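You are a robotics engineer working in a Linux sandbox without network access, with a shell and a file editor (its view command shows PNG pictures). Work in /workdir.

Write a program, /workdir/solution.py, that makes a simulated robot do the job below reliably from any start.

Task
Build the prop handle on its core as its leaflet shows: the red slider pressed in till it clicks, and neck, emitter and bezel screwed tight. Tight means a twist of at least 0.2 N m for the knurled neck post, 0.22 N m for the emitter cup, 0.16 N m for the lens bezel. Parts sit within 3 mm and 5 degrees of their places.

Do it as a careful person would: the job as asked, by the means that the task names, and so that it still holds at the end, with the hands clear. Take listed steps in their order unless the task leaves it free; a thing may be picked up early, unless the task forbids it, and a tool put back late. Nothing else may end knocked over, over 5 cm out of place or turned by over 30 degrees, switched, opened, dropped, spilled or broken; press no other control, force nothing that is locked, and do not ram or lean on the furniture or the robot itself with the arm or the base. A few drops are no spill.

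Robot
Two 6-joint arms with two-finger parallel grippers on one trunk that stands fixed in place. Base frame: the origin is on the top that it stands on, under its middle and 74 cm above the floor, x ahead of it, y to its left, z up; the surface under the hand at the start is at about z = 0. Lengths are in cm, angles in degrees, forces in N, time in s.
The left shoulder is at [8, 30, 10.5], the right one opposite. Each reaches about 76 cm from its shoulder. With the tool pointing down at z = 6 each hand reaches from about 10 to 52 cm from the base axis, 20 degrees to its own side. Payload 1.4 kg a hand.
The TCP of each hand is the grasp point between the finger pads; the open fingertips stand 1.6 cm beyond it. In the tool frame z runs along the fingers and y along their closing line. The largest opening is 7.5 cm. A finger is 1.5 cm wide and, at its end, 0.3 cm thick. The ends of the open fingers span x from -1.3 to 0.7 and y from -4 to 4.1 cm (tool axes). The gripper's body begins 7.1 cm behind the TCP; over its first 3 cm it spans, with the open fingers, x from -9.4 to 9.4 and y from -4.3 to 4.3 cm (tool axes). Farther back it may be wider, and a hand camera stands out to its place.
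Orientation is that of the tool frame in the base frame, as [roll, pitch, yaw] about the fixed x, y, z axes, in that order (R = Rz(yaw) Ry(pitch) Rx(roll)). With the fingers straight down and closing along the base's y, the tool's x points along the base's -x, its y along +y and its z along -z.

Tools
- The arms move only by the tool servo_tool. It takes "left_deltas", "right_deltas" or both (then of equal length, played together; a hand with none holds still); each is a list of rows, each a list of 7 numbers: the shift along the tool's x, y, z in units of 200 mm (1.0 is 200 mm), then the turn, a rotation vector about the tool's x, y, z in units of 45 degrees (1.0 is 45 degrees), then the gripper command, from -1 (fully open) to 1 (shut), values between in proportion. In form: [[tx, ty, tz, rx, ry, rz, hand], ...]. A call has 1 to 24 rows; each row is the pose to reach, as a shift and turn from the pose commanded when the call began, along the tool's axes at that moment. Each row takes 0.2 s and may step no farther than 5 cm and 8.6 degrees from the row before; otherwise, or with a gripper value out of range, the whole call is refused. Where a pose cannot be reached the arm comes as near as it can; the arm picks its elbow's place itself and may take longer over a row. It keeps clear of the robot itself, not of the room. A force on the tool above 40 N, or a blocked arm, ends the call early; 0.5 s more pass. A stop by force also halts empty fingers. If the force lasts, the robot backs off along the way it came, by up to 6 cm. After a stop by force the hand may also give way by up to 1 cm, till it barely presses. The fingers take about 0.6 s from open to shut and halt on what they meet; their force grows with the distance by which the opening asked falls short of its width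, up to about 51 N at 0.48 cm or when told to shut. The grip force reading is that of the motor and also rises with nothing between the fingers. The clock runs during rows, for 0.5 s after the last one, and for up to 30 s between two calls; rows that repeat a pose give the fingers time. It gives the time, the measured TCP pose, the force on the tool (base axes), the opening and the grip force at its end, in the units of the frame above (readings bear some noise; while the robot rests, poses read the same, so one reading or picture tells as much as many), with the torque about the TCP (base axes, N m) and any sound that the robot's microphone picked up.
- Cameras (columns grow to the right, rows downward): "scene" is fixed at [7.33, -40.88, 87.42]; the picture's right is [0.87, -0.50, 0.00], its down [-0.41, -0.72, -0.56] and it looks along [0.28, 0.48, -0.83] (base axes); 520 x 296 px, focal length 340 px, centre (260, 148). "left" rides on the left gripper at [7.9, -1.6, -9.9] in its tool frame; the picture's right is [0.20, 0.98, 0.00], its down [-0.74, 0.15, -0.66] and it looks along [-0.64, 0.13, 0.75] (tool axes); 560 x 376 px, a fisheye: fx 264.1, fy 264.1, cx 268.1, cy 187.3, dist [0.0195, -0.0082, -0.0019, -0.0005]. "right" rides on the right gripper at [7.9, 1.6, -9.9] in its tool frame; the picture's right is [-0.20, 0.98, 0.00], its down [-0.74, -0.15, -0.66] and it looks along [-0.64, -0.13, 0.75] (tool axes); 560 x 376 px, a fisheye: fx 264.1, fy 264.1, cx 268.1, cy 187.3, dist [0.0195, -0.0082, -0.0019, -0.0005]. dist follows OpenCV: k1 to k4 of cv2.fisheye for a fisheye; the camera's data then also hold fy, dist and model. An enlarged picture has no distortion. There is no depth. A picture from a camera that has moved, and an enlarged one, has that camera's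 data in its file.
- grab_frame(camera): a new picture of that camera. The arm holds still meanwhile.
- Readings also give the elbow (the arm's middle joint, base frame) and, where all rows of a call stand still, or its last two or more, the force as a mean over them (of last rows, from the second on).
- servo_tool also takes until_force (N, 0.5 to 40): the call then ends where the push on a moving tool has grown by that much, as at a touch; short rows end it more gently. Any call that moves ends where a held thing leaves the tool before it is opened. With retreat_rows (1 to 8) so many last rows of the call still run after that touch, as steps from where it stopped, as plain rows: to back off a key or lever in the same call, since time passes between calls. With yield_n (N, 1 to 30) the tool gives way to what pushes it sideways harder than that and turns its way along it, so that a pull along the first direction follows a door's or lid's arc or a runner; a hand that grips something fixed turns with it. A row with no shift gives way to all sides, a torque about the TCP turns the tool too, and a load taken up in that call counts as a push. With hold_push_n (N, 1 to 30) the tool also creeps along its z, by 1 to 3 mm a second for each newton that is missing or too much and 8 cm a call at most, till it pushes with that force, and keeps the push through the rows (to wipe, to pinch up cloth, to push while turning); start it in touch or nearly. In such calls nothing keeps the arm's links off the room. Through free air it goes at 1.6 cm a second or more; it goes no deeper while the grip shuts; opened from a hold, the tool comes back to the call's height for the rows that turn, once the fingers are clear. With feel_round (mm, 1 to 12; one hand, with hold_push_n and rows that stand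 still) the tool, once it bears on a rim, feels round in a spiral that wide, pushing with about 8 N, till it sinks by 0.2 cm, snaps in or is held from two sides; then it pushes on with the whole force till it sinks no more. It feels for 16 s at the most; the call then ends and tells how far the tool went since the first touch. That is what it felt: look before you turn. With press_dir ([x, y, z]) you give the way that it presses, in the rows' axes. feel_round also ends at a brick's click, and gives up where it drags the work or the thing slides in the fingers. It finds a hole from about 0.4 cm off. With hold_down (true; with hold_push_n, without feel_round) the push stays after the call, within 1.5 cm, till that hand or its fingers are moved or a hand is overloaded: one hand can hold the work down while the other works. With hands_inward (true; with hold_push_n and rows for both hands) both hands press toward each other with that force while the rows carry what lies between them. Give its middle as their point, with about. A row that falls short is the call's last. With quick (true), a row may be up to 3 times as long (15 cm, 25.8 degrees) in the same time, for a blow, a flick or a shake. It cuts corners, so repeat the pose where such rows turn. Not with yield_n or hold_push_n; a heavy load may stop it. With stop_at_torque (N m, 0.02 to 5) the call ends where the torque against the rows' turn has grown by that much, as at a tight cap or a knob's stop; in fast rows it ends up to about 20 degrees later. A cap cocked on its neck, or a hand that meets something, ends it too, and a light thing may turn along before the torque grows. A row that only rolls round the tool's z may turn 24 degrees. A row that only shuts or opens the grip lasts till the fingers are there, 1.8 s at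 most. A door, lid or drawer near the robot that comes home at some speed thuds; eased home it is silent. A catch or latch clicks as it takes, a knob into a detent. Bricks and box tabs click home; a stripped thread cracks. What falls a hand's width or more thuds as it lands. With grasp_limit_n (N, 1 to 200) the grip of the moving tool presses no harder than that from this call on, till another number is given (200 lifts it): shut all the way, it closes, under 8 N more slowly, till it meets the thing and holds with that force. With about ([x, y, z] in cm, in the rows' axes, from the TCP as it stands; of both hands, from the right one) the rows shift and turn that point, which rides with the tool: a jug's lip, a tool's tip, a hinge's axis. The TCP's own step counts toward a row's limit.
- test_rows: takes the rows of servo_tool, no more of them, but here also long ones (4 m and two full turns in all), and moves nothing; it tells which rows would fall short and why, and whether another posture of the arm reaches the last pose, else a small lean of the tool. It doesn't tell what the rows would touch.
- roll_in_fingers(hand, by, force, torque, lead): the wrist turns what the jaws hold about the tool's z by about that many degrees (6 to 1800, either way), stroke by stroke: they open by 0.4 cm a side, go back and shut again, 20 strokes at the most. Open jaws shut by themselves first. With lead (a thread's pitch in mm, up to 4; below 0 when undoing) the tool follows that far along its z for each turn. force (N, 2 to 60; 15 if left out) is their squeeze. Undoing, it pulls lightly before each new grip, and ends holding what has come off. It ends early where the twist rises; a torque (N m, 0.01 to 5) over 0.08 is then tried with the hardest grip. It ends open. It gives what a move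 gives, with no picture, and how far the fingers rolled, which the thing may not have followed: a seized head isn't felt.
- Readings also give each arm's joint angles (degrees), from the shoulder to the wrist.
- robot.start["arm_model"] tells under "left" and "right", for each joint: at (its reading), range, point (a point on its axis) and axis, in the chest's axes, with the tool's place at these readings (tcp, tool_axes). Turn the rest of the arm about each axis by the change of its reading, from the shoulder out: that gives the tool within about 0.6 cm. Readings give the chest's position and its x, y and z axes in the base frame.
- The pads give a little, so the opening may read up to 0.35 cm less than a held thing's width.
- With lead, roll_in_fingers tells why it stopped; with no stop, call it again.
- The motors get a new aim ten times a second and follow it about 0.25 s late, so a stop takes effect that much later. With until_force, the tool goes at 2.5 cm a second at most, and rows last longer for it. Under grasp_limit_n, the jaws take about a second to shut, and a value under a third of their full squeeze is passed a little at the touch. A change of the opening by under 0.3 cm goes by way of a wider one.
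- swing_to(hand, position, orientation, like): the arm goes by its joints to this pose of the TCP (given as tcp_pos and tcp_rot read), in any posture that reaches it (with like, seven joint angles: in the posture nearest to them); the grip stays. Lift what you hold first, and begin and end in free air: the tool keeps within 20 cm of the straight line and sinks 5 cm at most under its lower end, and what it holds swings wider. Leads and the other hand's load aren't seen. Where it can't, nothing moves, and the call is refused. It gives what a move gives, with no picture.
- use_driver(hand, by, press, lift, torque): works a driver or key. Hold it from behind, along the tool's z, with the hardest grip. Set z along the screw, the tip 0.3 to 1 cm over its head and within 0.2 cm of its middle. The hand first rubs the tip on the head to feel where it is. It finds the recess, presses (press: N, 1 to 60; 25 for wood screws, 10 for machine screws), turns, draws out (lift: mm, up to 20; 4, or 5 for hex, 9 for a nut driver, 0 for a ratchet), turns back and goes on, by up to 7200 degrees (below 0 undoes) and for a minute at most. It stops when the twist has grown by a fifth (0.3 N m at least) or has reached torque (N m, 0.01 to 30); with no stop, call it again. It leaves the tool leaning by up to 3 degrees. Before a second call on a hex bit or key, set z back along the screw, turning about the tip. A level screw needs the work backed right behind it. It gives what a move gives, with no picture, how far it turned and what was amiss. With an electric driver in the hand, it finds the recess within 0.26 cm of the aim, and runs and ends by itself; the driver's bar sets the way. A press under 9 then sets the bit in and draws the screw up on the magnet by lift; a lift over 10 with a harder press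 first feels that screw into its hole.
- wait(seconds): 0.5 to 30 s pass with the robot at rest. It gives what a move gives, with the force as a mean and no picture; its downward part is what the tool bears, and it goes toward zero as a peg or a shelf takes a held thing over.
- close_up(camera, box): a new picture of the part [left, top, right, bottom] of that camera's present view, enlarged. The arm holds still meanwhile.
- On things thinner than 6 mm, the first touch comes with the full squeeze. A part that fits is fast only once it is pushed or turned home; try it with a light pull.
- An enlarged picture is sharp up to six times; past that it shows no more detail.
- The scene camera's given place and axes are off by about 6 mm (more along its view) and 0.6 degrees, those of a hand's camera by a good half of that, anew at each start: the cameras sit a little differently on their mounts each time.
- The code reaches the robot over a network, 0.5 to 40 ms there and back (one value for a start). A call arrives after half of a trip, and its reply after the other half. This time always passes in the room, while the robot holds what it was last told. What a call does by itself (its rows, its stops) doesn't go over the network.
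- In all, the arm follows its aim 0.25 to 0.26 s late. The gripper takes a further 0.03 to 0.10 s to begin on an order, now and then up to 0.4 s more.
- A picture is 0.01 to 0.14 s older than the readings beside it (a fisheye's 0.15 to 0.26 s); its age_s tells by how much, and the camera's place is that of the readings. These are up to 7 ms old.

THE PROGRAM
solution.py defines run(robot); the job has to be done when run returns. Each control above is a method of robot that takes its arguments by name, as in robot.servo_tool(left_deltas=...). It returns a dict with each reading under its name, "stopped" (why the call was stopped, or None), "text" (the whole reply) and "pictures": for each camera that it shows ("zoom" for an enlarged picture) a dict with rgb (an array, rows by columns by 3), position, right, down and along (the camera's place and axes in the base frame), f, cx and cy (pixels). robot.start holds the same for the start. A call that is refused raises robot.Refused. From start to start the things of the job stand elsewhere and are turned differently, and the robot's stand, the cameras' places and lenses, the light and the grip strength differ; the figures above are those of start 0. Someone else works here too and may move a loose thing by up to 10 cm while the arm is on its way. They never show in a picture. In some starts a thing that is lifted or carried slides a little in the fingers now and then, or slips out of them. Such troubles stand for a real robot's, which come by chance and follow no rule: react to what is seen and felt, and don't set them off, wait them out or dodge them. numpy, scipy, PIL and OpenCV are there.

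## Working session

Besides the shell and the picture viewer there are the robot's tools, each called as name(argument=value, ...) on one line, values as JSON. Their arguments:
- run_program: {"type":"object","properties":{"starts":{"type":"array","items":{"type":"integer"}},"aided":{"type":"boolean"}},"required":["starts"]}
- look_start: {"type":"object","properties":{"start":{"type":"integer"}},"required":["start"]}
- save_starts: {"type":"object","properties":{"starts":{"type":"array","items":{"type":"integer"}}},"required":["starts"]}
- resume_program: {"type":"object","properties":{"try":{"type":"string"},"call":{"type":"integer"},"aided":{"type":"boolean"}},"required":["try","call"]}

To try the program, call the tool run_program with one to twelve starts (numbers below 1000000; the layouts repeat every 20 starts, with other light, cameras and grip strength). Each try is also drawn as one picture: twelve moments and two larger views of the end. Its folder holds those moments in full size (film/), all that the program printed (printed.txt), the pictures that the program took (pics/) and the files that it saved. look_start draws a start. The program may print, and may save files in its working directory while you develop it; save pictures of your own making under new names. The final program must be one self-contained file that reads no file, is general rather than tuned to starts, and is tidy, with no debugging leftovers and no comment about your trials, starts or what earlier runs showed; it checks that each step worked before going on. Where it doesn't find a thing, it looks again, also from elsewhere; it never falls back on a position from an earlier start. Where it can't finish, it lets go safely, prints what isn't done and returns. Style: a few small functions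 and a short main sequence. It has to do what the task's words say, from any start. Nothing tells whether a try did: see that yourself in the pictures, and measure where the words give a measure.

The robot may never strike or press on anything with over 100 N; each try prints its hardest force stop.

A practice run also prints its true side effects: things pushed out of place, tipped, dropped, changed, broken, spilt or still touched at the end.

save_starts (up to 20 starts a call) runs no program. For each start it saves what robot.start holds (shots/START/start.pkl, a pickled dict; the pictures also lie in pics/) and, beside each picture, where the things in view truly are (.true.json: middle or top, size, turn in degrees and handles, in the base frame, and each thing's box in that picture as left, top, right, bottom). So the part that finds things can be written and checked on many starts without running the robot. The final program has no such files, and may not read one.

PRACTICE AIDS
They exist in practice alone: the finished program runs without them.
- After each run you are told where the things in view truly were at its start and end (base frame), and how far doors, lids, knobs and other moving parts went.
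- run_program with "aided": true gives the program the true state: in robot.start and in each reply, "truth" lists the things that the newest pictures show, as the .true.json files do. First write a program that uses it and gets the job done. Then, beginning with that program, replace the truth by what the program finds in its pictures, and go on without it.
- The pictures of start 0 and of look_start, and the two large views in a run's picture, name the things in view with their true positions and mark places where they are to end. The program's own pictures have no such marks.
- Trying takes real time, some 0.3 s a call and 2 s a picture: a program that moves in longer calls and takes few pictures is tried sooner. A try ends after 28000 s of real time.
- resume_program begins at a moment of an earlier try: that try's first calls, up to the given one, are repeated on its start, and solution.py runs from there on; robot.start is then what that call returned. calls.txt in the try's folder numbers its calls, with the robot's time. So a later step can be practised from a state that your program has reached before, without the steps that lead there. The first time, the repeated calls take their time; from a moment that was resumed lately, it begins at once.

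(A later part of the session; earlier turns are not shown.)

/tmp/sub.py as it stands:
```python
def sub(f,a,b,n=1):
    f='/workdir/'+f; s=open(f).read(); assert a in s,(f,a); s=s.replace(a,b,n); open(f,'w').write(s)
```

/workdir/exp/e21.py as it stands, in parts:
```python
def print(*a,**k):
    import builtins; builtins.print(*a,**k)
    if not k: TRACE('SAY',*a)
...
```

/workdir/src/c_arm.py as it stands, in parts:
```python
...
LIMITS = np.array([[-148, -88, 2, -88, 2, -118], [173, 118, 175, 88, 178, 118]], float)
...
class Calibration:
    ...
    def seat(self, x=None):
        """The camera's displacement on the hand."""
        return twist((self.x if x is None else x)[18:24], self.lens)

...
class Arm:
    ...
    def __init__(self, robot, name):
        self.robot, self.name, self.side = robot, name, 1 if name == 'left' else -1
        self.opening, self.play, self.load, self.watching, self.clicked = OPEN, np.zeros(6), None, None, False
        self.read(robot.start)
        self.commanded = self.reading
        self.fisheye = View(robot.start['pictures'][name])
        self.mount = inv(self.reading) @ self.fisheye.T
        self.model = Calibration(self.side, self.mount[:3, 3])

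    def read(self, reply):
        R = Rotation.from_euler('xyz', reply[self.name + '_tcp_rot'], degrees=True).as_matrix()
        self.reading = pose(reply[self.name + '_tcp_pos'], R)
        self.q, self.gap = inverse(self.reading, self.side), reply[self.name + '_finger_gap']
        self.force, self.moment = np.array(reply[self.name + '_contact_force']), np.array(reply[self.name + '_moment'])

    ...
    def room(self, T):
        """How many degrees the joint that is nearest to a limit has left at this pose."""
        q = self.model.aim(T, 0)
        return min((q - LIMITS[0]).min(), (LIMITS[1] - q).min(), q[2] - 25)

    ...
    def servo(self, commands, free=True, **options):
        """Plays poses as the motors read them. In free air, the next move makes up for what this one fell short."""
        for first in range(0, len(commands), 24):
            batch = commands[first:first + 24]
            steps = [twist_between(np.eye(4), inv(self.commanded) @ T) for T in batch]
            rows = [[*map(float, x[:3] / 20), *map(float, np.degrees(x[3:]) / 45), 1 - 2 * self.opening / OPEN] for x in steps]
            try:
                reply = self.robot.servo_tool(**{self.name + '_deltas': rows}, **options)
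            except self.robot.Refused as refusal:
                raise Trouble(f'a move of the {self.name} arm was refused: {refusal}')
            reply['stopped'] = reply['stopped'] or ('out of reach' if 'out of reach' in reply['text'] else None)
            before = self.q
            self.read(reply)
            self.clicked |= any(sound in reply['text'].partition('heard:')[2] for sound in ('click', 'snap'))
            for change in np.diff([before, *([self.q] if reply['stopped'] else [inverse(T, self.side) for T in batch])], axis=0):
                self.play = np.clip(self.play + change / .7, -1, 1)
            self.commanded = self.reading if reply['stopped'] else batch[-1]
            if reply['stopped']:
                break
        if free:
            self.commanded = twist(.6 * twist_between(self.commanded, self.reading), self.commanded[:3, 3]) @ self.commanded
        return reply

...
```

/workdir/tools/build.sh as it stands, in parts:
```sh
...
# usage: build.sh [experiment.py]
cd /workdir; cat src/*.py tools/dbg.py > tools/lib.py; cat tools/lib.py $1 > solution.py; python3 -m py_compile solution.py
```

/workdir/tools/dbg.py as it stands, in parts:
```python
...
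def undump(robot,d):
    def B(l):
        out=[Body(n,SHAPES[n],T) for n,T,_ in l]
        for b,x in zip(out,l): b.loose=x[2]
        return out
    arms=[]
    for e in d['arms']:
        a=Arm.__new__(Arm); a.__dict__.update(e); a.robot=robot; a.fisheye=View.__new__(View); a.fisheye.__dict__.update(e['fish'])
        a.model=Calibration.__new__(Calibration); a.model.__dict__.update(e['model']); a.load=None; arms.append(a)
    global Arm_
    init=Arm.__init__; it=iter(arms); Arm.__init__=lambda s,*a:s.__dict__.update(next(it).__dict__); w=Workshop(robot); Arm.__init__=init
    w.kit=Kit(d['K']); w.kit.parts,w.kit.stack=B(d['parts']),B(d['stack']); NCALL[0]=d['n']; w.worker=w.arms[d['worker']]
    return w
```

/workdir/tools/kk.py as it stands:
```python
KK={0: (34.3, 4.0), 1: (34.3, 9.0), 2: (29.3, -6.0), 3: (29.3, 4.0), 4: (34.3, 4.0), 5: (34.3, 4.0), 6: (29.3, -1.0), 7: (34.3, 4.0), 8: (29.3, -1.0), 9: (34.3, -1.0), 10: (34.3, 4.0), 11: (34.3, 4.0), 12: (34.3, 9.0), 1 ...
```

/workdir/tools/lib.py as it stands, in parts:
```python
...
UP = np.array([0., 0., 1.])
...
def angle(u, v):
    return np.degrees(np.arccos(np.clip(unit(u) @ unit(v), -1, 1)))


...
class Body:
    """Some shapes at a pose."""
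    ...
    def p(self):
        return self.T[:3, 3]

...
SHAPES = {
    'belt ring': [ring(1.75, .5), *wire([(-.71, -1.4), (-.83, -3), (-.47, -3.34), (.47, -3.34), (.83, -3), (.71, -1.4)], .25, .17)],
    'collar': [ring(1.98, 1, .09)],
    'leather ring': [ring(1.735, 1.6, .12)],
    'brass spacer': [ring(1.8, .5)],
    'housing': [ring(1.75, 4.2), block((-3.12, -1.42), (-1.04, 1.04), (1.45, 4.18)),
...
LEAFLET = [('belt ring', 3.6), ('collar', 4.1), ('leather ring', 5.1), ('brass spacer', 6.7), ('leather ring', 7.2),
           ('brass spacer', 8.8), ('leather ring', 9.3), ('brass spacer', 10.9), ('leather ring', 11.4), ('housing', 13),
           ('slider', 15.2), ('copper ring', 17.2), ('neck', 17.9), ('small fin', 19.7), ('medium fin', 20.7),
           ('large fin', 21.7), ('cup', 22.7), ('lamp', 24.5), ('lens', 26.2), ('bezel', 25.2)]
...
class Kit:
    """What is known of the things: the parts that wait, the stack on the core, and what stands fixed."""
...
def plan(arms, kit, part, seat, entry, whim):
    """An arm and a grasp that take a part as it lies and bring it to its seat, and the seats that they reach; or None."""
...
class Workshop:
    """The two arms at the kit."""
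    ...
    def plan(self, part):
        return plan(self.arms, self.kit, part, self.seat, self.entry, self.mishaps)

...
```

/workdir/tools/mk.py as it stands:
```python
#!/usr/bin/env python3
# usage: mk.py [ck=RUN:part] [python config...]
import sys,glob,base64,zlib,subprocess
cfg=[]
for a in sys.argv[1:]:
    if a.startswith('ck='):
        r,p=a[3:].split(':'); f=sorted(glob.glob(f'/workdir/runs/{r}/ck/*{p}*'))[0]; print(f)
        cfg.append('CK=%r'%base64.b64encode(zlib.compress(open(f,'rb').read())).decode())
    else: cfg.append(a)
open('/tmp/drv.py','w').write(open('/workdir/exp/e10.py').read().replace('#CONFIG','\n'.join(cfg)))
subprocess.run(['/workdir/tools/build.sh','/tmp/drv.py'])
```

```bash
cd /workdir && export OMP_NUM_THREADS=1 OPENBLAS_NUM_THREADS=1 && python3 - <<'EOF'
import sys; sys.path.insert(0,'/tmp')
from sub import sub
sub('src/c_arm.py',"""        self.read(robot.start)
        self.commanded""","""        self.barred = []  # postures in which the arm has been kept from going on by the robot's body
        self.read(robot.start)
        self.commanded""")
sub('src/c_arm.py',"""        return min((q - LIMITS[0]).min(), (LIMITS[1] - q).min(), q[2] - 25)""","""        return min(*(q - LIMITS[0]), *(LIMITS[1] - q), q[2] - 25, *(np.abs(q - barred).max() - 8 for barred in self.barred))""")
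sub('src/c_arm.py',"""            self.clicked |=""","""            self.barred += [self.q] * ("robot's body" in reply['text'])
            self.clicked |=""")
sub('tools/dbg.py',"a.load=None; arms","a.load=None; a.barred=e.get('barred',[]); arms")
EOF
tools/mk.py; cat > /tmp/allplan.py <<'EOF'
import sys; sys.path.insert(0,'/workdir/tools'); A=sys.argv[1:]; sys.argv=sys.argv[:1]
from plan2 import *
for s in range(int(A[0]),20,2):
    out=[]
    for k,(n,z) in enumerate(LEAFLET[:17]):
        w=Workshop(r); w.kit=kit=Kit(np.array(KK[s]))
        for j,(m,zz) in enumerate(LEAFLET[:k+1]):
            part=next((p for p in kit.parts if p.name==m),None); w.seat,w.entry=kit.seat(m,zz)
            if j<k: kit.parts.remove(part); kit.stack.append(Body(m,SHAPES[m],w.seat))
        way=w.plan(part); out.append(f'{way[0].name[0]}{180-angle(way[1][:3,2],UP):.0f}/{len(way[2])}' if way else 'NONE:'+n)
    print(s,' '.join(out),flush=True)
EOF
(python3 /tmp/allplan.py 0 > /tmp/ap0.txt &  python3 /tmp/allplan.py 1 > /tmp/ap1.txt; wait); cat /tmp/ap0.txt /tmp/ap1.txt
```

```text
0 l40/1 l40/17 l40/17 l40/17 l40/17 l40/17 l40/17 l40/17 l40/17 l40/1 r40/1 r40/7 r40/17 r40/11 r40/11 r40/11 r40/13
2 l40/1 l40/15 l35/13 l40/15 l40/15 l40/15 l40/15 l40/15 l40/15 l45/1 r40/1 r40/9 r40/17 r40/13 r40/13 r40/13 r40/15
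4 l40/1 l40/17 l40/17 l40/17 l40/17 l40/17 l40/17 l40/17 l40/17 l40/1 r40/1 r40/7 r40/17 r40/11 r40/11 r40/11 r40/13
6 l40/1 l40/17 l40/17 l40/17 l40/17 l40/17 l40/17 l40/17 l40/17 l40/1 r40/1 r40/8 r40/17 r40/13 r40/13 r40/13 r40/15
8 l40/1 l40/17 l40/17 l40/17 l40/17 l40/17 l40/17 l40/17 l40/17 l40/1 r40/1 r40/8 r40/17 r40/13 r40/13 r40/13 r40/15
10 l40/1 l40/17 l40/17 l40/17 l40/17 l40/17 l40/17 l40/17 l40/17 l40/1 r40/1 r40/7 r40/17 r40/11 r40/11 r40/11 r40/13
12 l40/1 l40/17 l40/17 l40/17 l40/17 l40/17 l40/17 l40/17 l40/17 l40/1 r40/1 r40/6 r40/15 r40/5 r40/5 r40/5 r45/13
14 l40/1 l40/17 l40/17 l40/17 l40/17 l40/17 l40/17 l40/17 l40/17 l40/1 r40/1 r40/7 r40/17 r40/11 r40/11 r40/11 r40/13
16 l40/1 l40/15 l40/15 l40/15 l40/15 l40/15 l40/15 l40/15 l40/15 l40/1 r40/1 r40/9 r40/17 r40/11 r40/11 r40/11 r40/13
18 l40/1 l40/17 l40/17 l40/17 l40/17 l40/17 l40/17 l40/17 l40/17 l40/1 r40/1 r40/6 r40/15 r40/5 r40/5 r40/5 r45/13
1 l40/1 l40/17 l40/17 l40/17 l40/17 l40/17 l40/17 l40/17 l40/17 l40/1 r40/1 r40/6 r40/15 r40/5 r40/5 r40/5 r45/13
3 l40/1 l40/17 l40/17 l40/17 l40/17 l40/17 l40/17 l40/17 l40/17 l40/1 r40/1 r40/6 r40/17 r40/11 r40/11 r40/11 r40/13
5 l40/1 l40/17 l40/17 l40/17 l40/17 l40/17 l40/17 l40/17 l40/17 l40/1 r40/1 r40/7 r40/17 r40/11 r40/11 r40/11 r40/13
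7 l40/1 l40/17 l40/17 l40/17 l40/17 l40/17 l40/17 l40/17 l40/17 l40/1 r40/1 r40/7 r40/17 r40/11 r40/11 r40/11 r40/13
9 l40/1 l40/15 l40/15 l40/15 l40/15 l40/15 l40/15 l40/15 l40/15 l40/1 r40/1 r40/9 r40/17 r40/11 r40/11 r40/11 r40/13
11 l40/1 l40/17 l40/17 l40/17 l40/17 l40/17 l40/17 l40/17 l40/17 l40/1 r40/1 r40/7 r40/17 r40/11 r40/11 r40/11 r40/13
13 l40/1 l40/17 l40/17 l40/17 l40/17 l40/17 l40/17 l40/17 l40/17 l40/1 l40/1 r45/4 r45/13 l40/13 r50/9 l35/11 l40/15
15 l40/1 l40/17 l40/17 l40/17 l40/17 l40/17 l40/17 l40/17 l40/17 l40/1 r40/1 r40/7 r40/17 r40/11 r40/11 r40/11 r40/13
17 l40/1 l40/17 l40/17 l40/17 l40/17 l40/17 l40/17 l40/17 l40/17 l40/1 r40/1 r40/7 r40/17 r40/11 r40/11 r40/11 r40/13
19 l40/1 l40/15 l40/15 l40/15 l40/15 l40/15 l40/15 l40/15 l40/15 l40/1 r40/1 r40/9 r40/17 r40/11 r40/11 r40/11 r40/13
```

run_program(starts=[86,88,85,94])

```text
start 86: the program ran to its end; ended at 1646 s after 919 calls; force stops 0; side effects: none; picture: runs/039_start86/film.png
truly, at the start (base frame, cm): belt ring middle [29.3, 9.1, 2.3], turned -90.0 degrees; ribbed collar middle [37.1, 25.0, 2.5], turned -90.0 degrees; leather grip ring middle [21.5, 17.5, 2.8], turned -90.0 degrees; brass spacer middle [29.3, 32.5, 2.3], turned -90.0 degrees; leather grip ring middle [37.1, 10.0, 2.8], turned -90.0 degrees; brass spacer middle [21.5, 25.0, 2.3], turned -90.0 degrees; leather grip ring middle [29.3, 17.5, 2.8], turned -90.0 degrees; brass spacer middle [21.5, 10.0, 2.3], turned -90.0 degrees; leather grip ring middle [37.1, 17.5, 2.8], turned -90.0 degrees; switch housing middle [28.6, 25.0, 4.1], turned -90.0 degrees; copper ring middle [21.5, -27.6, 2.4], turned -90.0 degrees; small cooling fin middle [21.5, -12.0, 2.5], turned -90.0 degrees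; medium cooling fin middle [37.1, -27.6, 2.5], turned -90.0 degrees; large cooling fin middle [29.3, -12.0, 2.5], turned -90.0 degrees; lamp module middle [11.5, -18.0, 1.2], turned 146.0 degrees; green lens middle [12.2, -0.7, 1.0], turned -77.0 degrees
truly, at the end (base frame, cm): belt ring middle [28.5, -1.9, 3.8], turned -91.0 degrees; ribbed collar middle [28.5, -1.0, 4.6], turned -128.0 degrees; leather grip ring middle [28.5, -1.0, 5.9], turned -56.0 degrees; brass spacer middle [28.5, -1.0, 6.9], turned -164.0 degrees; leather grip ring middle [28.5, -1.0, 8.0], turned -129.0 degrees; brass spacer middle [28.5, -1.0, 9.0], turned -165.0 degrees; leather grip ring middle [28.5, -1.0, 10.1], turned -129.0 degrees; brass spacer middle [28.5, -1.0, 11.1], turned -95.0 degrees; leather grip ring middle [28.5, -1.0, 12.2], turned -133.0 degrees; switch housing middle [27.7, -1.0, 15.1], turned -91.0 degrees; copper ring middle [28.5, -1.0, 17.5], turned -138.0 degrees; medium cooling fin middle [28.5, -1.0, 21.2], turned -65.0 degrees; large cooling fin middle [28.5, -1.0, 22.2], turned -102.0 degrees; lamp module middle [28.5, -1.0, 25.6], turned 178.0 degrees; green lens middle [28.5, -1.1, 27.2], turned -116.0 degrees; switch slider middle [26.0, -1.0, 17.0], turned -90.0 degrees
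Mishap: the fingers met something at the leather ring.
Mishap: the fingers met something at the brass spacer.
Mishap: the fingers met something at the lamp.
Mishap: no grasp fits the bezel as it lay.
The handle is built.

start 88: the program ran to its end; ended at 1615 s after 938 calls; force stops 0; side effects: none; picture: runs/039_start88/film.png
truly, at the start (base frame, cm): belt ring middle [29.3, 9.1, 2.3], turned -90.0 degrees; ribbed collar middle [37.1, 25.0, 2.5], turned -90.0 degrees; leather grip ring middle [21.5, 17.5, 2.8], turned -90.0 degrees; brass spacer middle [29.3, 32.5, 2.3], turned -90.0 degrees; leather grip ring middle [37.1, 10.0, 2.8], turned -90.0 degrees; brass spacer middle [21.5, 25.0, 2.3], turned -90.0 degrees; leather grip ring middle [29.3, 17.5, 2.8], turned -90.0 degrees; brass spacer middle [21.5, 10.0, 2.3], turned -90.0 degrees; leather grip ring middle [37.1, 17.5, 2.8], turned -90.0 degrees; switch housing middle [28.6, 25.0, 4.1], turned -90.0 degrees; copper ring middle [21.5, -27.6, 2.4], turned -90.0 degrees; small cooling fin middle [21.5, -12.0, 2.5], turned -90.0 degrees; medium cooling fin middle [37.1, -27.6, 2.5], turned -90.0 degrees; large cooling fin middle [29.3, -12.0, 2.5], turned -90.0 degrees; lamp module middle [39.3, -34.9, 2.4], turned -142.0 degrees; green lens middle [41.5, -7.3, 2.2], turned -63.0 degrees
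truly, at the end (base frame, cm): belt ring middle [28.5, -1.9, 3.8], turned -90.0 degrees; ribbed collar middle [28.5, -1.0, 4.6], turned -126.0 degrees; leather grip ring middle [28.5, -1.0, 5.9], turned -72.0 degrees; brass spacer middle [28.5, -0.9, 6.9], turned -162.0 degrees; leather grip ring middle [28.5, -1.0, 8.0], turned -126.0 degrees; brass spacer middle [28.5, -1.0, 9.0], turned -161.0 degrees; leather grip ring middle [28.5, -1.0, 10.1], turned -125.0 degrees; brass spacer middle [28.5, -1.0, 11.1], turned -92.0 degrees; leather grip ring middle [28.5, -1.0, 12.2], turned -114.0 degrees; switch housing middle [27.8, -1.0, 15.1], turned -90.0 degrees; copper ring middle [28.5, -1.0, 17.5], turned -30.0 degrees; medium cooling fin middle [28.5, -1.0, 21.2], turned -64.0 degrees; large cooling fin middle [28.5, -1.0, 22.2], turned -100.0 degrees; green lens middle [28.5, -1.0, 27.2], turned -34.0 degrees; emitter cup middle [28.5, -1.0, 24.2], turned -106.0 degrees; lens bezel middle [28.5, -1.0, 26.6], turned 80.0 degrees
Mishap: the fingers met something at the leather ring.
Mishap: the fingers met something at the brass spacer.
Mishap: the left arm was stopped on its way: stopped in row 11 (left hand): the held thing left the tool; the commanded pose is now the measured one.
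The handle is built.

start 85: the program ran to its end; ended at 1515 s after 943 calls; force stops 0; side effects: none; picture: runs/039_start85/film.png
truly, at the start (base frame, cm): belt ring middle [34.3, 14.1, 2.3], turned -90.0 degrees; ribbed collar middle [42.1, 30.0, 2.5], turned -90.0 degrees; leather grip ring middle [26.5, 22.5, 2.8], turned -90.0 degrees; brass spacer middle [34.3, 37.5, 2.3], turned -90.0 degrees; leather grip ring middle [42.1, 15.0, 2.8], turned -90.0 degrees; brass spacer middle [26.5, 30.0, 2.3], turned -90.0 degrees; leather grip ring middle [34.3, 22.5, 2.8], turned -90.0 degrees; brass spacer middle [26.5, 15.0, 2.3], turned -90.0 degrees; leather grip ring middle [42.1, 22.5, 2.8], turned -90.0 degrees; switch housing middle [33.6, 30.0, 4.1], turned -90.0 degrees; copper ring middle [26.5, -22.6, 2.4], turned -90.0 degrees; small cooling fin middle [26.5, -7.0, 2.5], turned -90.0 degrees; medium cooling fin middle [42.1, -22.6, 2.5], turned -90.0 degrees; large cooling fin middle [34.3, -7.0, 2.5], turned -90.0 degrees; lamp module middle [35.0, -28.9, 2.4], turned -126.0 degrees; green lens middle [18.4, -19.1, 1.0], turned 48.0 degrees
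truly, at the end (base frame, cm): belt ring middle [33.5, 3.1, 3.8], turned -91.0 degrees; ribbed collar middle [33.5, 4.0, 4.6], turned -117.0 degrees; leather grip ring middle [33.5, 4.0, 5.9], turned -88.0 degrees; brass spacer middle [33.5, 4.0, 6.9], turned -152.0 degrees; leather grip ring middle [33.5, 4.0, 8.0], turned -124.0 degrees; brass spacer middle [33.5, 4.0, 9.0], turned -153.0 degrees; leather grip ring middle [33.5, 4.0, 10.1], turned -124.0 degrees; brass spacer middle [33.5, 4.0, 11.1], turned -119.0 degrees; leather grip ring middle [33.5, 4.0, 12.2], turned -129.0 degrees; switch housing middle [32.7, 4.0, 15.1], turned -90.0 degrees; copper ring middle [33.5, 4.0, 17.5], turned -132.0 degrees; medium cooling fin middle [33.5, 4.0, 21.2], turned -67.0 degrees; large cooling fin middle [33.5, 4.0, 22.2], turned -104.0 degrees; lamp module middle [33.5, 4.0, 25.6], turned -94.0 degrees; green lens middle [33.4, 4.0, 27.2], turned 123.0 degrees; switch slider middle [31.0, 4.0, 17.0], turned -89.0 degrees
The handle is built.

start 94: the program ran to its end; ended at 1868 s after 845 calls; force stops 0; side effects: prop core tipped; prop core was pushed out of place; picture: runs/039_start94/film.png
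truly, at the start (base frame, cm): belt ring middle [34.3, 14.1, 2.3], turned -90.0 degrees; ribbed collar middle [42.1, 30.0, 2.5], turned -90.0 degrees; leather grip ring middle [26.5, 22.5, 2.8], turned -90.0 degrees; brass spacer middle [34.3, 37.5, 2.3], turned -90.0 degrees; leather grip ring middle [42.1, 15.0, 2.8], turned -90.0 degrees; brass spacer middle [26.5, 30.0, 2.3], turned -90.0 degrees; leather grip ring middle [34.3, 22.5, 2.8], turned -90.0 degrees; brass spacer middle [26.5, 15.0, 2.3], turned -90.0 degrees; leather grip ring middle [42.1, 22.5, 2.8], turned -90.0 degrees; switch housing middle [33.6, 30.0, 4.1], turned -90.0 degrees; copper ring middle [26.5, -22.6, 2.4], turned -90.0 degrees; small cooling fin middle [26.5, -7.0, 2.5], turned -90.0 degrees; medium cooling fin middle [42.1, -22.6, 2.5], turned -90.0 degrees; large cooling fin middle [34.3, -7.0, 2.5], turned -90.0 degrees; lamp module middle [40.7, 6.4, 2.4], turned -151.0 degrees; green lens middle [43.3, -32.7, 2.2], turned -43.0 degrees
truly, at the end (base frame, cm): belt ring middle [29.7, -3.2, 1.5], turned -91.0 degrees; ribbed collar middle [42.1, 30.0, 2.5], turned -90.0 degrees; leather grip ring middle [26.5, 22.5, 2.8], turned -90.0 degrees; brass spacer middle [34.3, 37.5, 2.3], turned -90.0 degrees; leather grip ring middle [42.1, 15.0, 2.8], turned -90.0 degrees; brass spacer middle [26.5, 30.0, 2.3], turned -90.0 degrees; leather grip ring middle [34.3, 22.5, 2.8], turned -90.0 degrees; brass spacer middle [26.5, 15.0, 2.3], turned -90.0 degrees; leather grip ring middle [42.1, 22.5, 2.8], turned -90.0 degrees; switch housing middle [33.6, 30.0, 4.1], turned -90.0 degrees; copper ring middle [26.5, -22.6, 2.4], turned -90.0 degrees; small cooling fin middle [26.5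, -7.0, 2.5], turned -90.0 degrees; medium cooling fin middle [42.1, -22.6, 2.5], turned -90.0 degrees; large cooling fin middle [34.3, -7.0, 2.5], turned -90.0 degrees; lamp module middle [40.7, 6.4, 2.4], turned -151.0 degrees; green lens middle [43.3, -32.7, 2.2], turned -43.0 degrees
Mishap: the belt ring does not sit on the stack as it should.
Mishap: the belt ring is not to be seen in the hand.
Mishap: the belt ring is not to be seen in the hand.
Mishap: the belt ring is not to be seen in the hand.
Mishap: the belt ring is not to be seen in the hand.
Mishap: the belt ring is not to be seen in the hand.
Mishap: the belt ring is not to be seen in the hand.
Mishap: the belt ring is not to be seen in the hand.
Mishap: the belt ring is not to be seen in the hand.
Mishap: the belt ring is not to be seen in the hand.
Mishap: the belt ring is not to be seen in the hand.
Mishap: the belt ring is not to be seen in the hand.
Mishap: the belt ring is not to be seen in the hand.
Mishap: the belt ring is not to be seen in the hand.
Stopped: the belt ring could not be mounted. Not mounted: belt ring, collar, leather ring, brass spacer, leather ring, brass spacer, leather ring, brass spacer, leather ring, housing, slider, copper ring, neck, small fin, medium fin, large fin, cup, lamp, lens, bezel.
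```

```bash
cd /workdir; grep -v ' fit ' runs/039_start94/trace.txt | cut -c1-250 | sed -n '1,140p'
```

```text
[0] cwd /workdir/runs/039_start94 94
[1] servo_tool l 22  t 5.1 p [22.17, 26.06, 15.26] F [0.7, -0.4, -0.2] M [-0.01, -0.02, 0.02] gap 7.52 0.1 |  
[1] TRAVEL left [22. 26. 15.] -25 cpu 0.1
[3] servo_tool l 13  t 13.1 p [30.15, 27.85, 15.39] F [-0.1, -0.5, 0.7] M [-0.02, 0.03, -0.01] gap 7.52 0.0 |  
[3] TRAVEL left [30. 28. 15.] 0 cpu 0.1
[5] servo_tool l 22  t 18.3 p [37.86, 26.21, 12.37] F [-1.0, -0.1, -1.4] M [0.01, -0.04, 0.01] gap 7.52 0.0 |  
[5] TRAVEL left [37.68 26.09 12.  ] 0 cpu 0.1
[7] servo_tool l 16  t 22.8 p [36.24, 22.85, 10.98] F [0.9, 0.0, 0.7] M [-0.02, 0.0, 0.02] gap 7.52 0.1 |  
[7] TRAVEL left [35.68 23.09 11.  ] -45 cpu 0.1
[9] servo_tool l 23  t 28.6 p [29.4, 27.6, 10.31] F [-0.4, 0.0, -0.8] M [-0.02, -0.04, -0.02] gap 7.52 0.1 |  
[9] TRAVEL left [28.68 28.09 10.  ] 10 cpu 0.2
[11] servo_tool l 20  t 33.7 p [29.39, 29.77, 17.16] F [-0.3, -0.4, -0.4] M [0.02, -0.02, -0.02] gap 7.52 0.0 |  
[11] TRAVEL left [28.68 30.09 17.  ] -20 cpu 0.1
[13] servo_tool l 10  t 36.8 p [34.06, 18.96, 21.44] F [-0.9, -0.1, -0.3] M [0.01, 0.03, 0.01] gap 7.52 0.1 |  
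[13] TRAVEL left [33.68 19.09 21.  ] -45 cpu 0.1
[15] servo_tool l 15  t 40.8 p [32.53, 28.77, 11.46] F [-0.5, 1.2, 0.4] M [-0.03, -0.03, 0.0] gap 7.52 0.0 |  
[15] TRAVEL left [31.68 29.09 11.  ] -60 cpu 0.1
[17] servo_tool l 10  t 44.0 p [27.01, 31.82, 17.32] F [0.8, 0.6, -0.5] M [0.03, -0.04, -0.02] gap 7.52 0.1 |  
[17] TRAVEL left [26. 32. 17.] 0 cpu 0.1
[18] servo_tool r 24  t 49.6 p [30.3, -28.0, 15.38] F [-0.7, 0.2, -0.6] M [-0.01, 0.0, -0.02] gap 7.49 0.1 |  
[19] servo_tool r 3  t 50.7 p [30.31, -28.01, 15.36] F [0.0, 0.2, -0.4] M [0.06, 0.0, 0.03] gap 7.49 0.0 |  
[19] TRAVEL right [ 30. -28.  15.] 0 cpu 0.2
[21] servo_tool r 24  t 56.4 p [37.92, -17.83, 12.41] F [-1.7, -1.5, -0.7] M [0.0, 0.01, 0.01] gap 7.49 0.0 |  
[22] servo_tool r 3  t 57.5 p [37.92, -17.84, 12.42] F [-0.5, -0.5, -0.2] M [-0.01, -0.02, 0.02] gap 7.49 0.0 |  
[22] TRAVEL right [ 37.68 -17.91  12.  ] 0 cpu 0.2
[24] servo_tool r 15  t 61.5 p [36.45, -14.72, 11.04] F [1.0, 0.4, 0.9] M [-0.01, 0.04, 0.01] gap 7.49 0.0 |  
[24] TRAVEL right [ 35.68 -14.91  11.  ] 45 cpu 0.1
[26] servo_tool r 24  t 67.6 p [29.63, -19.58, 10.51] F [0.5, 1.0, -1.1] M [0.03, 0.02, 0.04] gap 7.49 0.1 |  
[26] TRAVEL right [ 28.68 -19.91  10.  ] -10 cpu 0.2
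[28] servo_tool r 18  t 72.2 p [29.6, -21.93, 17.14] F [0.2, 0.4, -0.6] M [-0.01, -0.01, -0.02] gap 7.49 0.1 |  
[28] TRAVEL right [ 28.68 -21.91  17.  ] 20 cpu 0.1
[30] servo_tool r 11  t 75.4 p [34.46, -10.69, 21.22] F [0.6, 0.7, -0.1] M [-0.02, -0.04, 0.0] gap 7.49 0.0 |  
[30] TRAVEL right [ 33.68 -10.91  21.  ] 45 cpu 0.1
[32] servo_tool r 16  t 79.7 p [32.59, -20.97, 11.0] F [0.4, 0.1, -0.1] M [-0.03, 0.04, -0.03] gap 7.49 0.1 |  
[32] TRAVEL right [ 31.68 -20.91  11.  ] 60 cpu 0.1
[34] servo_tool r 13  t 83.3 p [26.84, -32.36, 17.18] F [0.0, -0.1, -0.1] M [0.01, 0.0, 0.05] gap 7.49 0.1 |  
[34] TRAVEL right [ 26. -32.  17.] 0 cpu 0.1
[35] servo_tool r 24  t 88.8 p [20.91, -15.9, 15.03] F [-0.2, -0.3, 0.6] M [0.02, 0.02, -0.03] gap 7.49 0.0 |  
[35] TRAVEL right [ 20. -16.  15.] 30 cpu 0.2
[37] RECOGNISE lens [ 44.07 -33.19   1.3 ] (array([ 42.81, -32.59,   2.24]), 0) cpu 5.8
[38] RECOGNISE bezel [19.58 -1.1   0.43] (array([18.78, -0.42,  1.93]), 21) cpu 6.5
[39] servo_tool l 24  t 108.2 p [19.96, 15.27, 15.19] F [-0.2, 0.4, -0.2] M [-0.01, 0.03, 0.0] gap 7.52 0.0 |  
[39] TRAVEL left [20. 16. 15.] -30 cpu 0.2
[41] RECOGNISE lamp [41.66  5.89  1.3 ] (array([40.12,  6.48,  2.35]), 0) cpu 5.2
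[41] MOUNT belt ring 108.2 cpu 34 wall 109
[41] CHOOSE belt ring left heading -54 lean 40 cpu 0.1
[41] PICK belt ring left [33.68 15.09  2.25] tilt 0 heading -54 slant 40 lean 40
[42] servo_tool l 23  t 120.4 p [33.58, 15.34, 7.57] F [1.4, -0.1, -0.2] M [0.03, 0.0, 0.01] gap 5.02 0.1 |  
[42] TRAVEL left [33.27 15.66  7.09] -54 cpu 0.1
[45] servo_tool l 3  t 122.2 p [33.51, 15.31, 4.92] F [1.5, -0.1, 1.5] M [-0.01, 0.04, -0.04] gap 5.02 0.1 |  
[46] servo_tool l 4 {'until_force': 8} t 123.5 p [33.55, 15.43, 3.57] F [-0.9, -0.4, 0.6] M [-0.03, -0.01, 0.0] gap 5.02 0.1 |  
[47] servo_tool l 2  t 124.5 p [33.53, 15.51, 3.5] F [0.0, 0.7, 0.2] M [0.0, 0.01, 0.0] gap 5.02 0.1 |  
[48] servo_tool l 1 {'grasp_limit_n': 200} t 125.9 p [33.57, 15.43, 3.45] F [0.0, -0.1, 0.9] M [0.01, -0.04, 0.0] gap 3.23 59.3 |  
[49] servo_tool l 3  t 127.0 p [33.69, 15.45, 5.2] F [1.7, -0.4, 0.1] M [0.0, 0.03, 0.03] gap 3.23 59.9 |  
[50] servo_tool l 2  t 128.0 p [33.64, 15.42, 9.08] F [-0.2, 0.2, -0.7] M [-0.03, -0.03, -0.03] gap 3.23 60.2 |  
[51] servo_tool l 19  t 132.8 p [32.8, 4.67, 23.23] F [-0.9, 1.1, -1.7] M [-0.01, -0.04, 0.02] gap 3.23 59.9 |  
[51] TRAVEL left [32.45  4.73 22.55] -53 cpu 0.5
[52] servo_tool r 19  t 137.2 p [21.5, -2.57, 29.65] F [0.3, -0.2, -0.6] M [0.04, -0.02, 0.03] gap 7.49 0.0 |  
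[52] TRAVEL right [20.76 -2.84 29.05] 30 cpu 0.1
[53] servo_tool l 4  t 138.7 p [32.61, 4.45, 21.21] F [1.5, -0.1, 0.3] M [0.02, 0.0, -0.02] gap 3.23 60.1 |  
[54] servo_tool l 2  t 139.6 p [32.61, 4.45, 21.21] F [0.6, -0.7, 0.4] M [0.01, -0.01, -0.02] gap 3.23 60.1 |  
[56] MEASURE belt ring seen 2 change [-0.03  0.    0.1 ] [-0.15 -1.15 -0.58] at [-0.09  0.05 19.76] tilt 1.1 
[57] servo_tool l 2  t 141.0 p [32.75, 4.38, 20.9] F [-0.7, -0.2, -0.5] M [-0.02, -0.03, 0.0] gap 3.23 59.8 |  
[58] servo_tool l 2  t 141.9 p [32.76, 4.38, 20.9] F [-0.5, 0.3, -0.4] M [0.0, 0.0, 0.03] gap 3.23 59.8 |  
[59] servo_tool l 2  t 142.9 p [32.72, 4.4, 20.83] F [0.2, 0.1, 1.2] M [0.01, 0.0, 0.0] gap 3.23 60.0 |  
[60] servo_tool l 10 {'until_force': 5} t 144.4 p [32.85, 4.17, 20.6] F [-1.1, 0.3, -1.4] M [-0.01, -0.05, -0.04] gap 3.23 60.2 | stopped in row 5 (left hand): the force on the tool changed by as much as was asked; the commanded pose now lies on the 
[61] servo_tool l 2  t 145.3 p [32.62, 4.57, 21.07] F [-0.5, 1.7, -0.8] M [0.02, 0.0, -0.01] gap 3.23 59.5 |  
[62] servo_tool l 2  t 146.2 p [32.63, 4.57, 21.07] F [-1.5, 0.3, -0.7] M [0.0, -0.03, -0.01] gap 3.23 60.1 |  
[64] MEASURE belt ring seen 2 change [-0.09 -0.14  0.05] [ 0.06 -0.15 -0.44] at [-0.21  0.05 19.63] tilt 0.8 
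[65] servo_tool l 2  t 147.6 p [32.66, 4.58, 20.69] F [0.5, -0.1, 1.0] M [0.03, 0.02, 0.05] gap 3.23 59.9 |  
[66] servo_tool l 2  t 148.5 p [32.78, 4.62, 20.74] F [1.0, -1.1, 1.5] M [0.02, 0.02, -0.01] gap 3.23 60.1 |  
[67] servo_tool l 2  t 149.5 p [32.8, 4.59, 20.75] F [1.0, -0.4, 0.0] M [0.01, 0.0, 0.02] gap 3.23 60.5 |  
[68] servo_tool l 2  t 150.4 p [32.8, 4.6, 20.75] F [0.3, -0.2, 0.8] M [0.04, 0.01, -0.02] gap 3.23 59.7 |  
[70] MEASURE belt ring seen 2 change [-0.    0.02 -0.01] [ 0.06  0.05 -0.09] at [-0.02  0.07 19.3 ] tilt 0.4 
[71] servo_tool l 2  t 151.8 p [32.81, 4.58, 20.76] F [0.9, -0.9, 0.2] M [0.01, 0.01, -0.01] gap 3.23 59.9 |  
[72] servo_tool l 2  t 152.7 p [32.81, 4.58, 20.76] F [0.3, -0.2, -0.1] M [0.01, 0.03, -0.02] gap 3.23 59.9 |  
[73] servo_tool l 2  t 153.6 p [32.76, 4.51, 20.77] F [0.3, -0.9, 0.5] M [0.03, 0.01, -0.04] gap 3.23 60.2 |  
[74] servo_tool l 10 {'until_force': 6} t 156.2 p [32.97, 4.41, 19.09] F [0.5, -1.0, 1.7] M [0.02, 0.01, 0.01] gap 3.23 59.8 |  
[75] servo_tool l 15 {'until_force': 6} t 157.3 p [33.26, 4.02, 19.15] F [-1.6, 1.6, -1.2] M [-0.05, 0.02, -0.01] gap 3.23 60.1 | stopped in row 3 (left hand): the force on the tool changed by as much as was asked; the commanded pose now lies on the 
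[76] servo_tool l 3  t 158.4 p [32.71, 4.5, 19.56] F [-0.3, 0.9, -0.9] M [-0.02, 0.01, 0.0] gap 3.23 60.1 |  
[77] servo_tool l 2  t 159.4 p [32.71, 4.5, 19.56] F [0.0, 1.0, -0.8] M [-0.02, 0.02, 0.0] gap 3.23 60.2 |  
[79] MEASURE belt ring seen 2 change [ 0.13  0.07 -0.03] [-0.24 -0.44  0.31] at [ 0.03  0.07 18.05] tilt 0.5 
[80] servo_tool l 2  t 160.8 p [32.58, 4.43, 19.55] F [-0.6, 0.9, 0.5] M [0.0, 0.0, 0.02] gap 3.23 60.3 |  
[81] servo_tool l 2  t 161.7 p [32.59, 4.44, 19.5] F [-0.5, 0.1, -1.3] M [0.02, 0.0, -0.01] gap 3.23 59.6 |  
[82] servo_tool l 2  t 162.6 p [32.6, 4.44, 19.51] F [-0.1, 0.7, -0.9] M [-0.02, -0.03, 0.0] gap 3.23 59.9 |  
[84] MEASURE belt ring seen 2 change [ 0.02  0.   -0.03] [0.29 0.23 0.06] at [-0.06  0.03 17.99] tilt 0.4 
[85] servo_tool l 2  t 164.0 p [32.59, 4.47, 19.5] F [0.4, -0.1, 0.0] M [0.03, 0.03, 0.03] gap 3.23 59.6 |  
[86] servo_tool l 2  t 164.9 p [32.61, 4.46, 19.5] F [0.0, 0.2, -0.7] M [-0.01, 0.0, 0.01] gap 3.23 59.4 |  
[87] servo_tool l 2  t 165.9 p [32.52, 4.47, 19.47] F [1.4, -0.6, 0.3] M [0.01, 0.02, -0.02] gap 3.23 59.7 |  
[88] servo_tool l 10 {'until_force': 7} t 168.4 p [32.47, 4.48, 17.61] F [1.4, -0.3, 0.3] M [0.02, 0.0, -0.01] gap 3.23 59.9 |  
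[89] servo_tool l 13 {'until_force': 7} t 171.5 p [32.47, 4.24, 11.64] F [0.1, 1.0, 0.6] M [0.04, 0.03, -0.01] gap 3.23 59.4 |  
[89] DOWN belt ring [-0.11 -0.09  6.57] (np.float64(6.450000000000026), 0.3)
[90] servo_tool l 1  t 172.5 p [32.42, 4.3, 11.57] F [-1.3, -0.2, 0.8] M [0.04, -0.05, 0.0] gap 4.42 0.1 |  
[91] servo_tool l 7  t 174.4 p [29.66, 7.75, 14.15] F [1.0, 0.0, 0.3] M [-0.05, 0.01, -0.02] gap 4.42 0.1 |  
[94] servo_tool l 12  t 199.0 p [25.84, 12.22, 13.42] F [-0.3, -0.3, 0.6] M [0.02, -0.01, 0.02] gap 7.51 0.0 |  
[94] TRAVEL left [25.81 12.59 12.85] -50 cpu 0.1
[96] servo_tool r 22  t 218.9 p [22.91, -4.4, 14.68] F [0.9, 1.0, 0.7] M [-0.01, 0.01, -0.01] gap 7.49 0.0 |  
[96] TRAVEL right [22.16 -4.84 13.85] 40 cpu 0.1
[97] SAY Mishap: the belt ring does not sit on the stack as it should.
[97] CHOOSE belt ring left heading -49 lean 55 cpu 0.1
[98] servo_tool r 24  t 239.5 p [27.23, -31.47, 16.86] F [1.0, -0.3, -0.2] M [0.03, -0.02, 0.04] gap 7.49 0.0 |  
[99] servo_tool r 1  t 240.3 p [26.7, -32.28, 17.06] F [-0.2, 0.7, 0.4] M [0.0, -0.02, 0.0] gap 7.49 0.0 |  
[99] TRAVEL right [ 26. -32.  17.] 0 cpu 0.2
[99] PICK belt ring left [32.89  4.22  3.86] tilt 0 heading -49 slant 55 lean 55
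[100] servo_tool l 14  t 243.8 p [32.36, 4.6, 9.28] F [0.2, -0.3, 0.2] M [0.02, 0.0, 0.0] gap 4.97 0.0 |  
[100] TRAVEL left [32.28  4.88  8.57] -49 cpu 0.2
[103] servo_tool l 3  t 245.6 p [32.43, 4.5, 6.39] F [0.2, -1.0, 0.0] M [-0.03, 0.01, 0.03] gap 4.97 0.1 |  
[104] servo_tool l 3 {'until_force': 8} t 246.7 p [32.35, 4.32, 5.21] F [-0.2, 1.2, 0.7] M [-0.01, 0.01, -0.02] gap 4.97 0.0 |  
[105] servo_tool l 2  t 247.7 p [32.32, 4.3, 5.23] F [-0.3, 0.3, -0.7] M [-0.02, -0.01, 0.0] gap 4.97 0.1 |  
[106] servo_tool l 2  t 248.6 p [32.41, 4.45, 5.25] F [-0.5, -0.7, 0.4] M [0.01, 0.0, 0.0] gap 4.97 0.1 |  
[107] servo_tool l 1 {'grasp_limit_n': 200} t 250.0 p [32.43, 4.43, 5.27] F [-0.6, 0.2, 1.4] M [0.06, -0.02, 0.01] gap 3.26 60.0 |  
[108] servo_tool l 4  t 251.3 p [32.42, 4.54, 6.98] F [3.0, -3.0, -6.3] M [-0.13, -0.1, -0.08] gap 3.23 59.6 |  
[109] servo_tool l 16  t 255.1 p [32.41, 4.69, 22.45] F [-1.7, 0.2, -0.6] M [0.03, -0.03, -0.01] gap 3.22 58.5 |  
[110] servo_tool l 2  t 256.0 p [32.68, 4.67, 23.34] F [0.9, -0.9, 1.5] M [0.03, 0.04, 0.04] gap 3.22 58.8 |  
[110] TRAVEL left [32.4   4.81 22.58] -53 cpu 0.0
[111] servo_tool r 24  t 261.6 p [26.84, -9.59, 27.05] F [0.2, -0.1, -1.0] M [-0.01, 0.03, -0.03] gap 7.49 0.1 |  
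[112] servo_tool r 10  t 264.1 p [21.74, -2.76, 30.0] F [0.7, 0.8, -0.1] M [-0.02, 0.01, 0.02] gap 7.49 0.1 |  
[112] TRAVEL right [20.76 -2.84 29.05] 30 cpu 0.2
[113] servo_tool l 4  t 265.6 p [32.72, 4.68, 21.37] F [0.5, -0.8, 0.1] M [-0.02, 0.02, 0.01] gap 3.22 58.4 |  
[114] servo_tool l 2  t 266.6 p [32.72, 4.69, 21.36] F [0.6, -1.1, 0.4] M [0.0, -0.01, 0.06] gap 3.22 58.6 |  
[116] MEASURE belt ring seen 0 change [ 0. -0.  0.] [ 0. -0. -0.] at [ 0.01  0.03 19.6 ] tilt 0.2 
[117] servo_tool l 2  t 267.9 p [32.71, 4.73, 21.05] F [-0.9, -0.1, 0.1] M [0.0, 0.04, 0.01] gap 3.22 59.1 |  
[118] servo_tool l 2  t 268.8 p [32.65, 4.66, 21.07] F [0.2, -0.2, 0.5] M [0.02, -0.01, 0.02] gap 3.22 58.5 |  
[119] servo_tool l 2  t 269.8 p [32.65, 4.67, 21.07] F [0.9, 0.5, 0.0] M [-0.01, 0.03, 0.02] gap 3.22 58.7 |  
[121] MEASURE belt ring seen 0 change [0. 0. 0.] [-0. -0.  0.] at [-0.04  0.02 19.3 ] tilt 0.2 
[122] servo_tool l 2  t 271.1 p [32.75, 4.68, 21.16] F [0.1, 0.5, 0.6] M [-0.01, 0.0, 0.0] gap 3.22 59.1 |  
[123] servo_tool l 2  t 272.1 p [32.66, 4.65, 21.05] F [0.4, 0.5, 0.3] M [0.03, 0.01, -0.04] gap 3.22 58.5 |  
[124] servo_tool l 2  t 273.0 p [32.75, 4.69, 21.18] F [0.2, 0.2, 0.5] M [0.02, 0.0, -0.01] gap 3.22 58.5 |  
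[125] servo_tool l 2  t 273.9 p [32.65, 4.66, 21.11] F [1.1, -0.2, 0.9] M [0.01, 0.02, 0.0] gap 3.22 58.1 |  
[126] servo_tool l 2  t 274.8 p [32.65, 4.66, 21.1] F [0.3, 0.1, -0.1] M [0.0, 0.01, 0.01] gap 3.22 58.6 |  
[128] MEASURE belt ring seen 0 change [ 0. -0.  0.] [-0.  0. -0.] at [ 0.    0.04 19.31] tilt 0.2 
[129] servo_tool l 2  t 276.2 p [32.61, 4.61, 21.17] F [-0.8, 1.4, -0.9] M [-0.01, 0.0, -0.01] gap 3.22 58.3 |  
[130] servo_tool l 2  t 277.1 p [32.61, 4.6, 21.18] F [-0.5, -0.6, 0.4] M [0.03, 0.0, 0.04] gap 3.22 58.8 |  
[132] MEASURE belt ring seen 0 change [ 0.  0. -0.] [ 0. -0.  0.] at [-0.04 -0.   19.38] tilt 0.2 
[133] servo_tool l 2  t 278.4 p [32.61, 4.6, 21.18] F [0.3, -0.5, 0.0] M [0.01, -0.03, -0.02] gap 3.22 58.2 |  
[134] servo_tool l 2  t 279.4 p [32.69, 4.69, 21.21] F [-0.5, -0.4, 0.2] M [0.0, 0.02, 0.02] gap 3.22 58.5 |  
[135] servo_tool l 2  t 280.3 p [32.69, 4.61, 21.11] F [-0.2, 0.3, -0.3] M [-0.03, -0.03, -0.04] gap 3.22 58.3 |  
[136] servo_tool l 2  t 281.2 p [32.69, 4.6, 21.11] F [0.5, -0.1, -0.1] M [-0.01, -0.02, -0.01] gap 3.22 58.4 |  
[138] MEASURE belt ring seen 0 change [-0. -0.  0.] [-0.  0. -0.] at [ 0.01 -0.03 19.31] tilt 0.3 
[139] servo_tool l 2  t 282.6 p [32.69, 4.6, 21.11] F [0.2, -0.2, -0.6] M [0.03, 0.0, 0.02] gap 3.22 58.6 |  
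```

View /workdir/runs/039_start94/film.png

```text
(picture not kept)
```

```bash
cd /workdir && grep -h 'DOWN belt\|SEAT belt\|DOWN housing\|SEAT housing\|DOWN collar' runs/03[49]_*/trace.txt; for c in 92 93 95 97; do grep "^\[$c\] fit" runs/039_start94/trace.txt | awk '{print $0}' | sort -t= -k2 -r | head -4; done; grep -c . runs/039_start94/trace.txt; grep -h "Mishap" runs/03[0-9]_*/printed.txt | sed 's/ at the .*//' | sort | uniq -c | sort -rn | head -20
```

```text
[113] DOWN belt ring [-0.14  0.05  6.85] (np.float64(6.650000000000026), 0.3)
[116] SEAT belt ring 1.5 
[143] DOWN collar [-0.03  0.04  5.67] (np.float64(5.550000000000023), 0.3)
[404] DOWN housing [-0.08 -0.05  0.  ] (0.05, 0.3)
[407] SEAT housing 7.9 
[82] DOWN belt ring [-0.03  0.04  6.67] (np.float64(6.650000000000026), 0.3)
[85] SEAT belt ring 0.9 
[113] DOWN collar [-0.01  0.1   5.94] (np.float64(5.950000000000023), 0.3)
[387] DOWN housing [0.01 0.07 0.04] (0.05, 0.3)
[390] SEAT housing 7.4 
[76] DOWN belt ring [0.07 0.   6.83] (np.float64(6.650000000000026), 0.3)
[79] SEAT belt ring 2.5 
[99] DOWN collar [0.06 0.05 5.82] (np.float64(5.750000000000023), 0.3)
[347] DOWN housing [ 0.04 -0.01  0.  ] (0.05, 0.3)
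[350] SEAT housing 7.1 
[75] DOWN belt ring [-0.04 -0.03  6.41] (np.float64(6.250000000000026), 0.3)
[78] SEAT belt ring 2.1 
[107] DOWN collar [-0.04  0.03  5.64] (np.float64(5.550000000000023), 0.3)
[363] DOWN housing [ 0.01  0.07 -0.01] (0.05, 0.3)
[366] SEAT housing 7.6 
[63] DOWN belt ring [-0.04  0.06  6.74] (np.float64(6.650000000000026), 0.3)
[66] SEAT belt ring 1.3 
[88] DOWN collar [0.02 0.04 6.02] (np.float64(5.950000000000023), 0.3)
[342] DOWN housing [-0.01 -0.01  0.04] (0.05, 0.3)
[345] SEAT housing 8.8 
[83] DOWN belt ring [0.01 0.03 6.77] (np.float64(6.650000000000026), 0.3)
[86] SEAT belt ring 1.7 
[115] DOWN collar [ 0.   -0.    5.91] (np.float64(5.750000000000023), 0.3)
[342] DOWN housing [0.08 0.04 0.15] (0.05, 0.3)
[345] SEAT housing 8.1 
[73] DOWN belt ring [0.07 0.07 6.74] (np.float64(6.650000000000026), 0.3)
[76] SEAT belt ring 1.6 
[104] DOWN collar [ 0.01 -0.04  5.81] (np.float64(5.750000000000023), 0.3)
[379] DOWN housing [ 0.02  0.   -0.07] (0.05, 0.3)
[382] SEAT housing 8.1 
[89] DOWN belt ring [-0.11 -0.09  6.57] (np.float64(6.450000000000026), 0.3)
[92] fit 47 belt ring s=0.77 x=[0.   0.06 0.01] [ 0.1  -0.23 -1.8 ] cpu 0.1
[92] fit 46 belt ring s=0.77 x=[0.   0.06 0.01] [ 0.09 -0.24  1.17] cpu 0.1
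[92] fit 44 2 bodies s=0.73 x=[ 0.05 -0.07 -0.02] [-0.12  0.1   0.02] cpu 0.1
[92] fit 48 belt ring s=0.70 x=[0.   0.06 0.01] [ 0.11 -0.23 -1.84] cpu 0.1
[93] fit 165 2 bodies s=0.87 x=[ 0.1   0.01 -0.01] [-0.07 -0.1  -0.04] cpu 0.1
[93] fit 192 belt ring s=0.14 x=[-0.01 -0.   -0.08] [-0.    0.05 -0.  ] cpu 0.1
[93] fit 197 belt ring s=0.11 x=[0.   0.   0.02] [-0.01 -0.01  0.79] cpu 0.1
[93] fit 193 belt ring s=0.11 x=[-0.01 -0.01 -0.1 ] [-0.    0.06 -1.32] cpu 0.1
[95] fit 286 2 bodies s=0.78 x=[ 0.04 -0.05 -0.05] [-0.07  0.12  0.02] cpu 0.1
[95] fit 287 belt ring s=0.76 x=[0.   0.06 0.01] [-0.   -0.01  3.93] cpu 0.1
[95] fit 289 belt ring s=0.76 x=[-0.    0.06  0.01] [ 0.01 -0.01 -2.02] cpu 0.1
[95] fit 288 belt ring s=0.75 x=[-0.    0.06  0.01] [ 0.01 -0.01  0.95] cpu 0.1
[97] fit 407 2 bodies s=0.82 x=[ 0.04 -0.06  0.05] [-0.02  0.04 -0.1 ] cpu 0.1
[97] fit 411 belt ring s=0.67 x=[-0.03  0.02  0.02] [ 0.   -0.07 -5.49] cpu 0.1
[97] fit 408 belt ring s=0.66 x=[-0.03  0.02  0.03] [-0.06 -0.09  3.24] cpu 0.1
[97] fit 409 belt ring s=0.66 x=[-0.03  0.02  0.02] [-0.04 -0.09  0.31] cpu 0.1
1739
     21 Mishap: no grasp fits the bezel as it lay.
     13 Mishap: the belt ring is not to be seen in the hand.
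     13 Mishap: no grasp fits the housing as it lay.
     10 Mishap: the leather ring does not sit on the stack as it should.
      8 Mishap: the fingers met something
      8 Mishap the fingers met something
      7 Mishap: the lens does not go on.
      7 Mishap: no grasp fits the lamp as it lay.
      6 Mishap: no grasp fits the slider as it lay.
      5 Mishap: there is no place to put the lamp down.
      5 Mishap: there is no place to put the bezel down.
      4 Mishap: the housing lies otherwise than it seemed.
      3 Mishap: the slider lies otherwise than it seemed.
      3 Mishap: the right arm finds no free way.
      3 Mishap: the lens is not where it was.
      3 Mishap: the brass spacer does not sit on the stack as it should.
      2 Mishap: the left arm was stopped on its way: stopped in row 11 (left hand): the held thing left the tool; the commanded pose is now the measured one.
      2 Mishap: the fingers have missed the housing.
      2 Mishap: the belt ring does not sit on the stack as it should.
      2 Mishap the left arm was stopped on its way: out of reach
```

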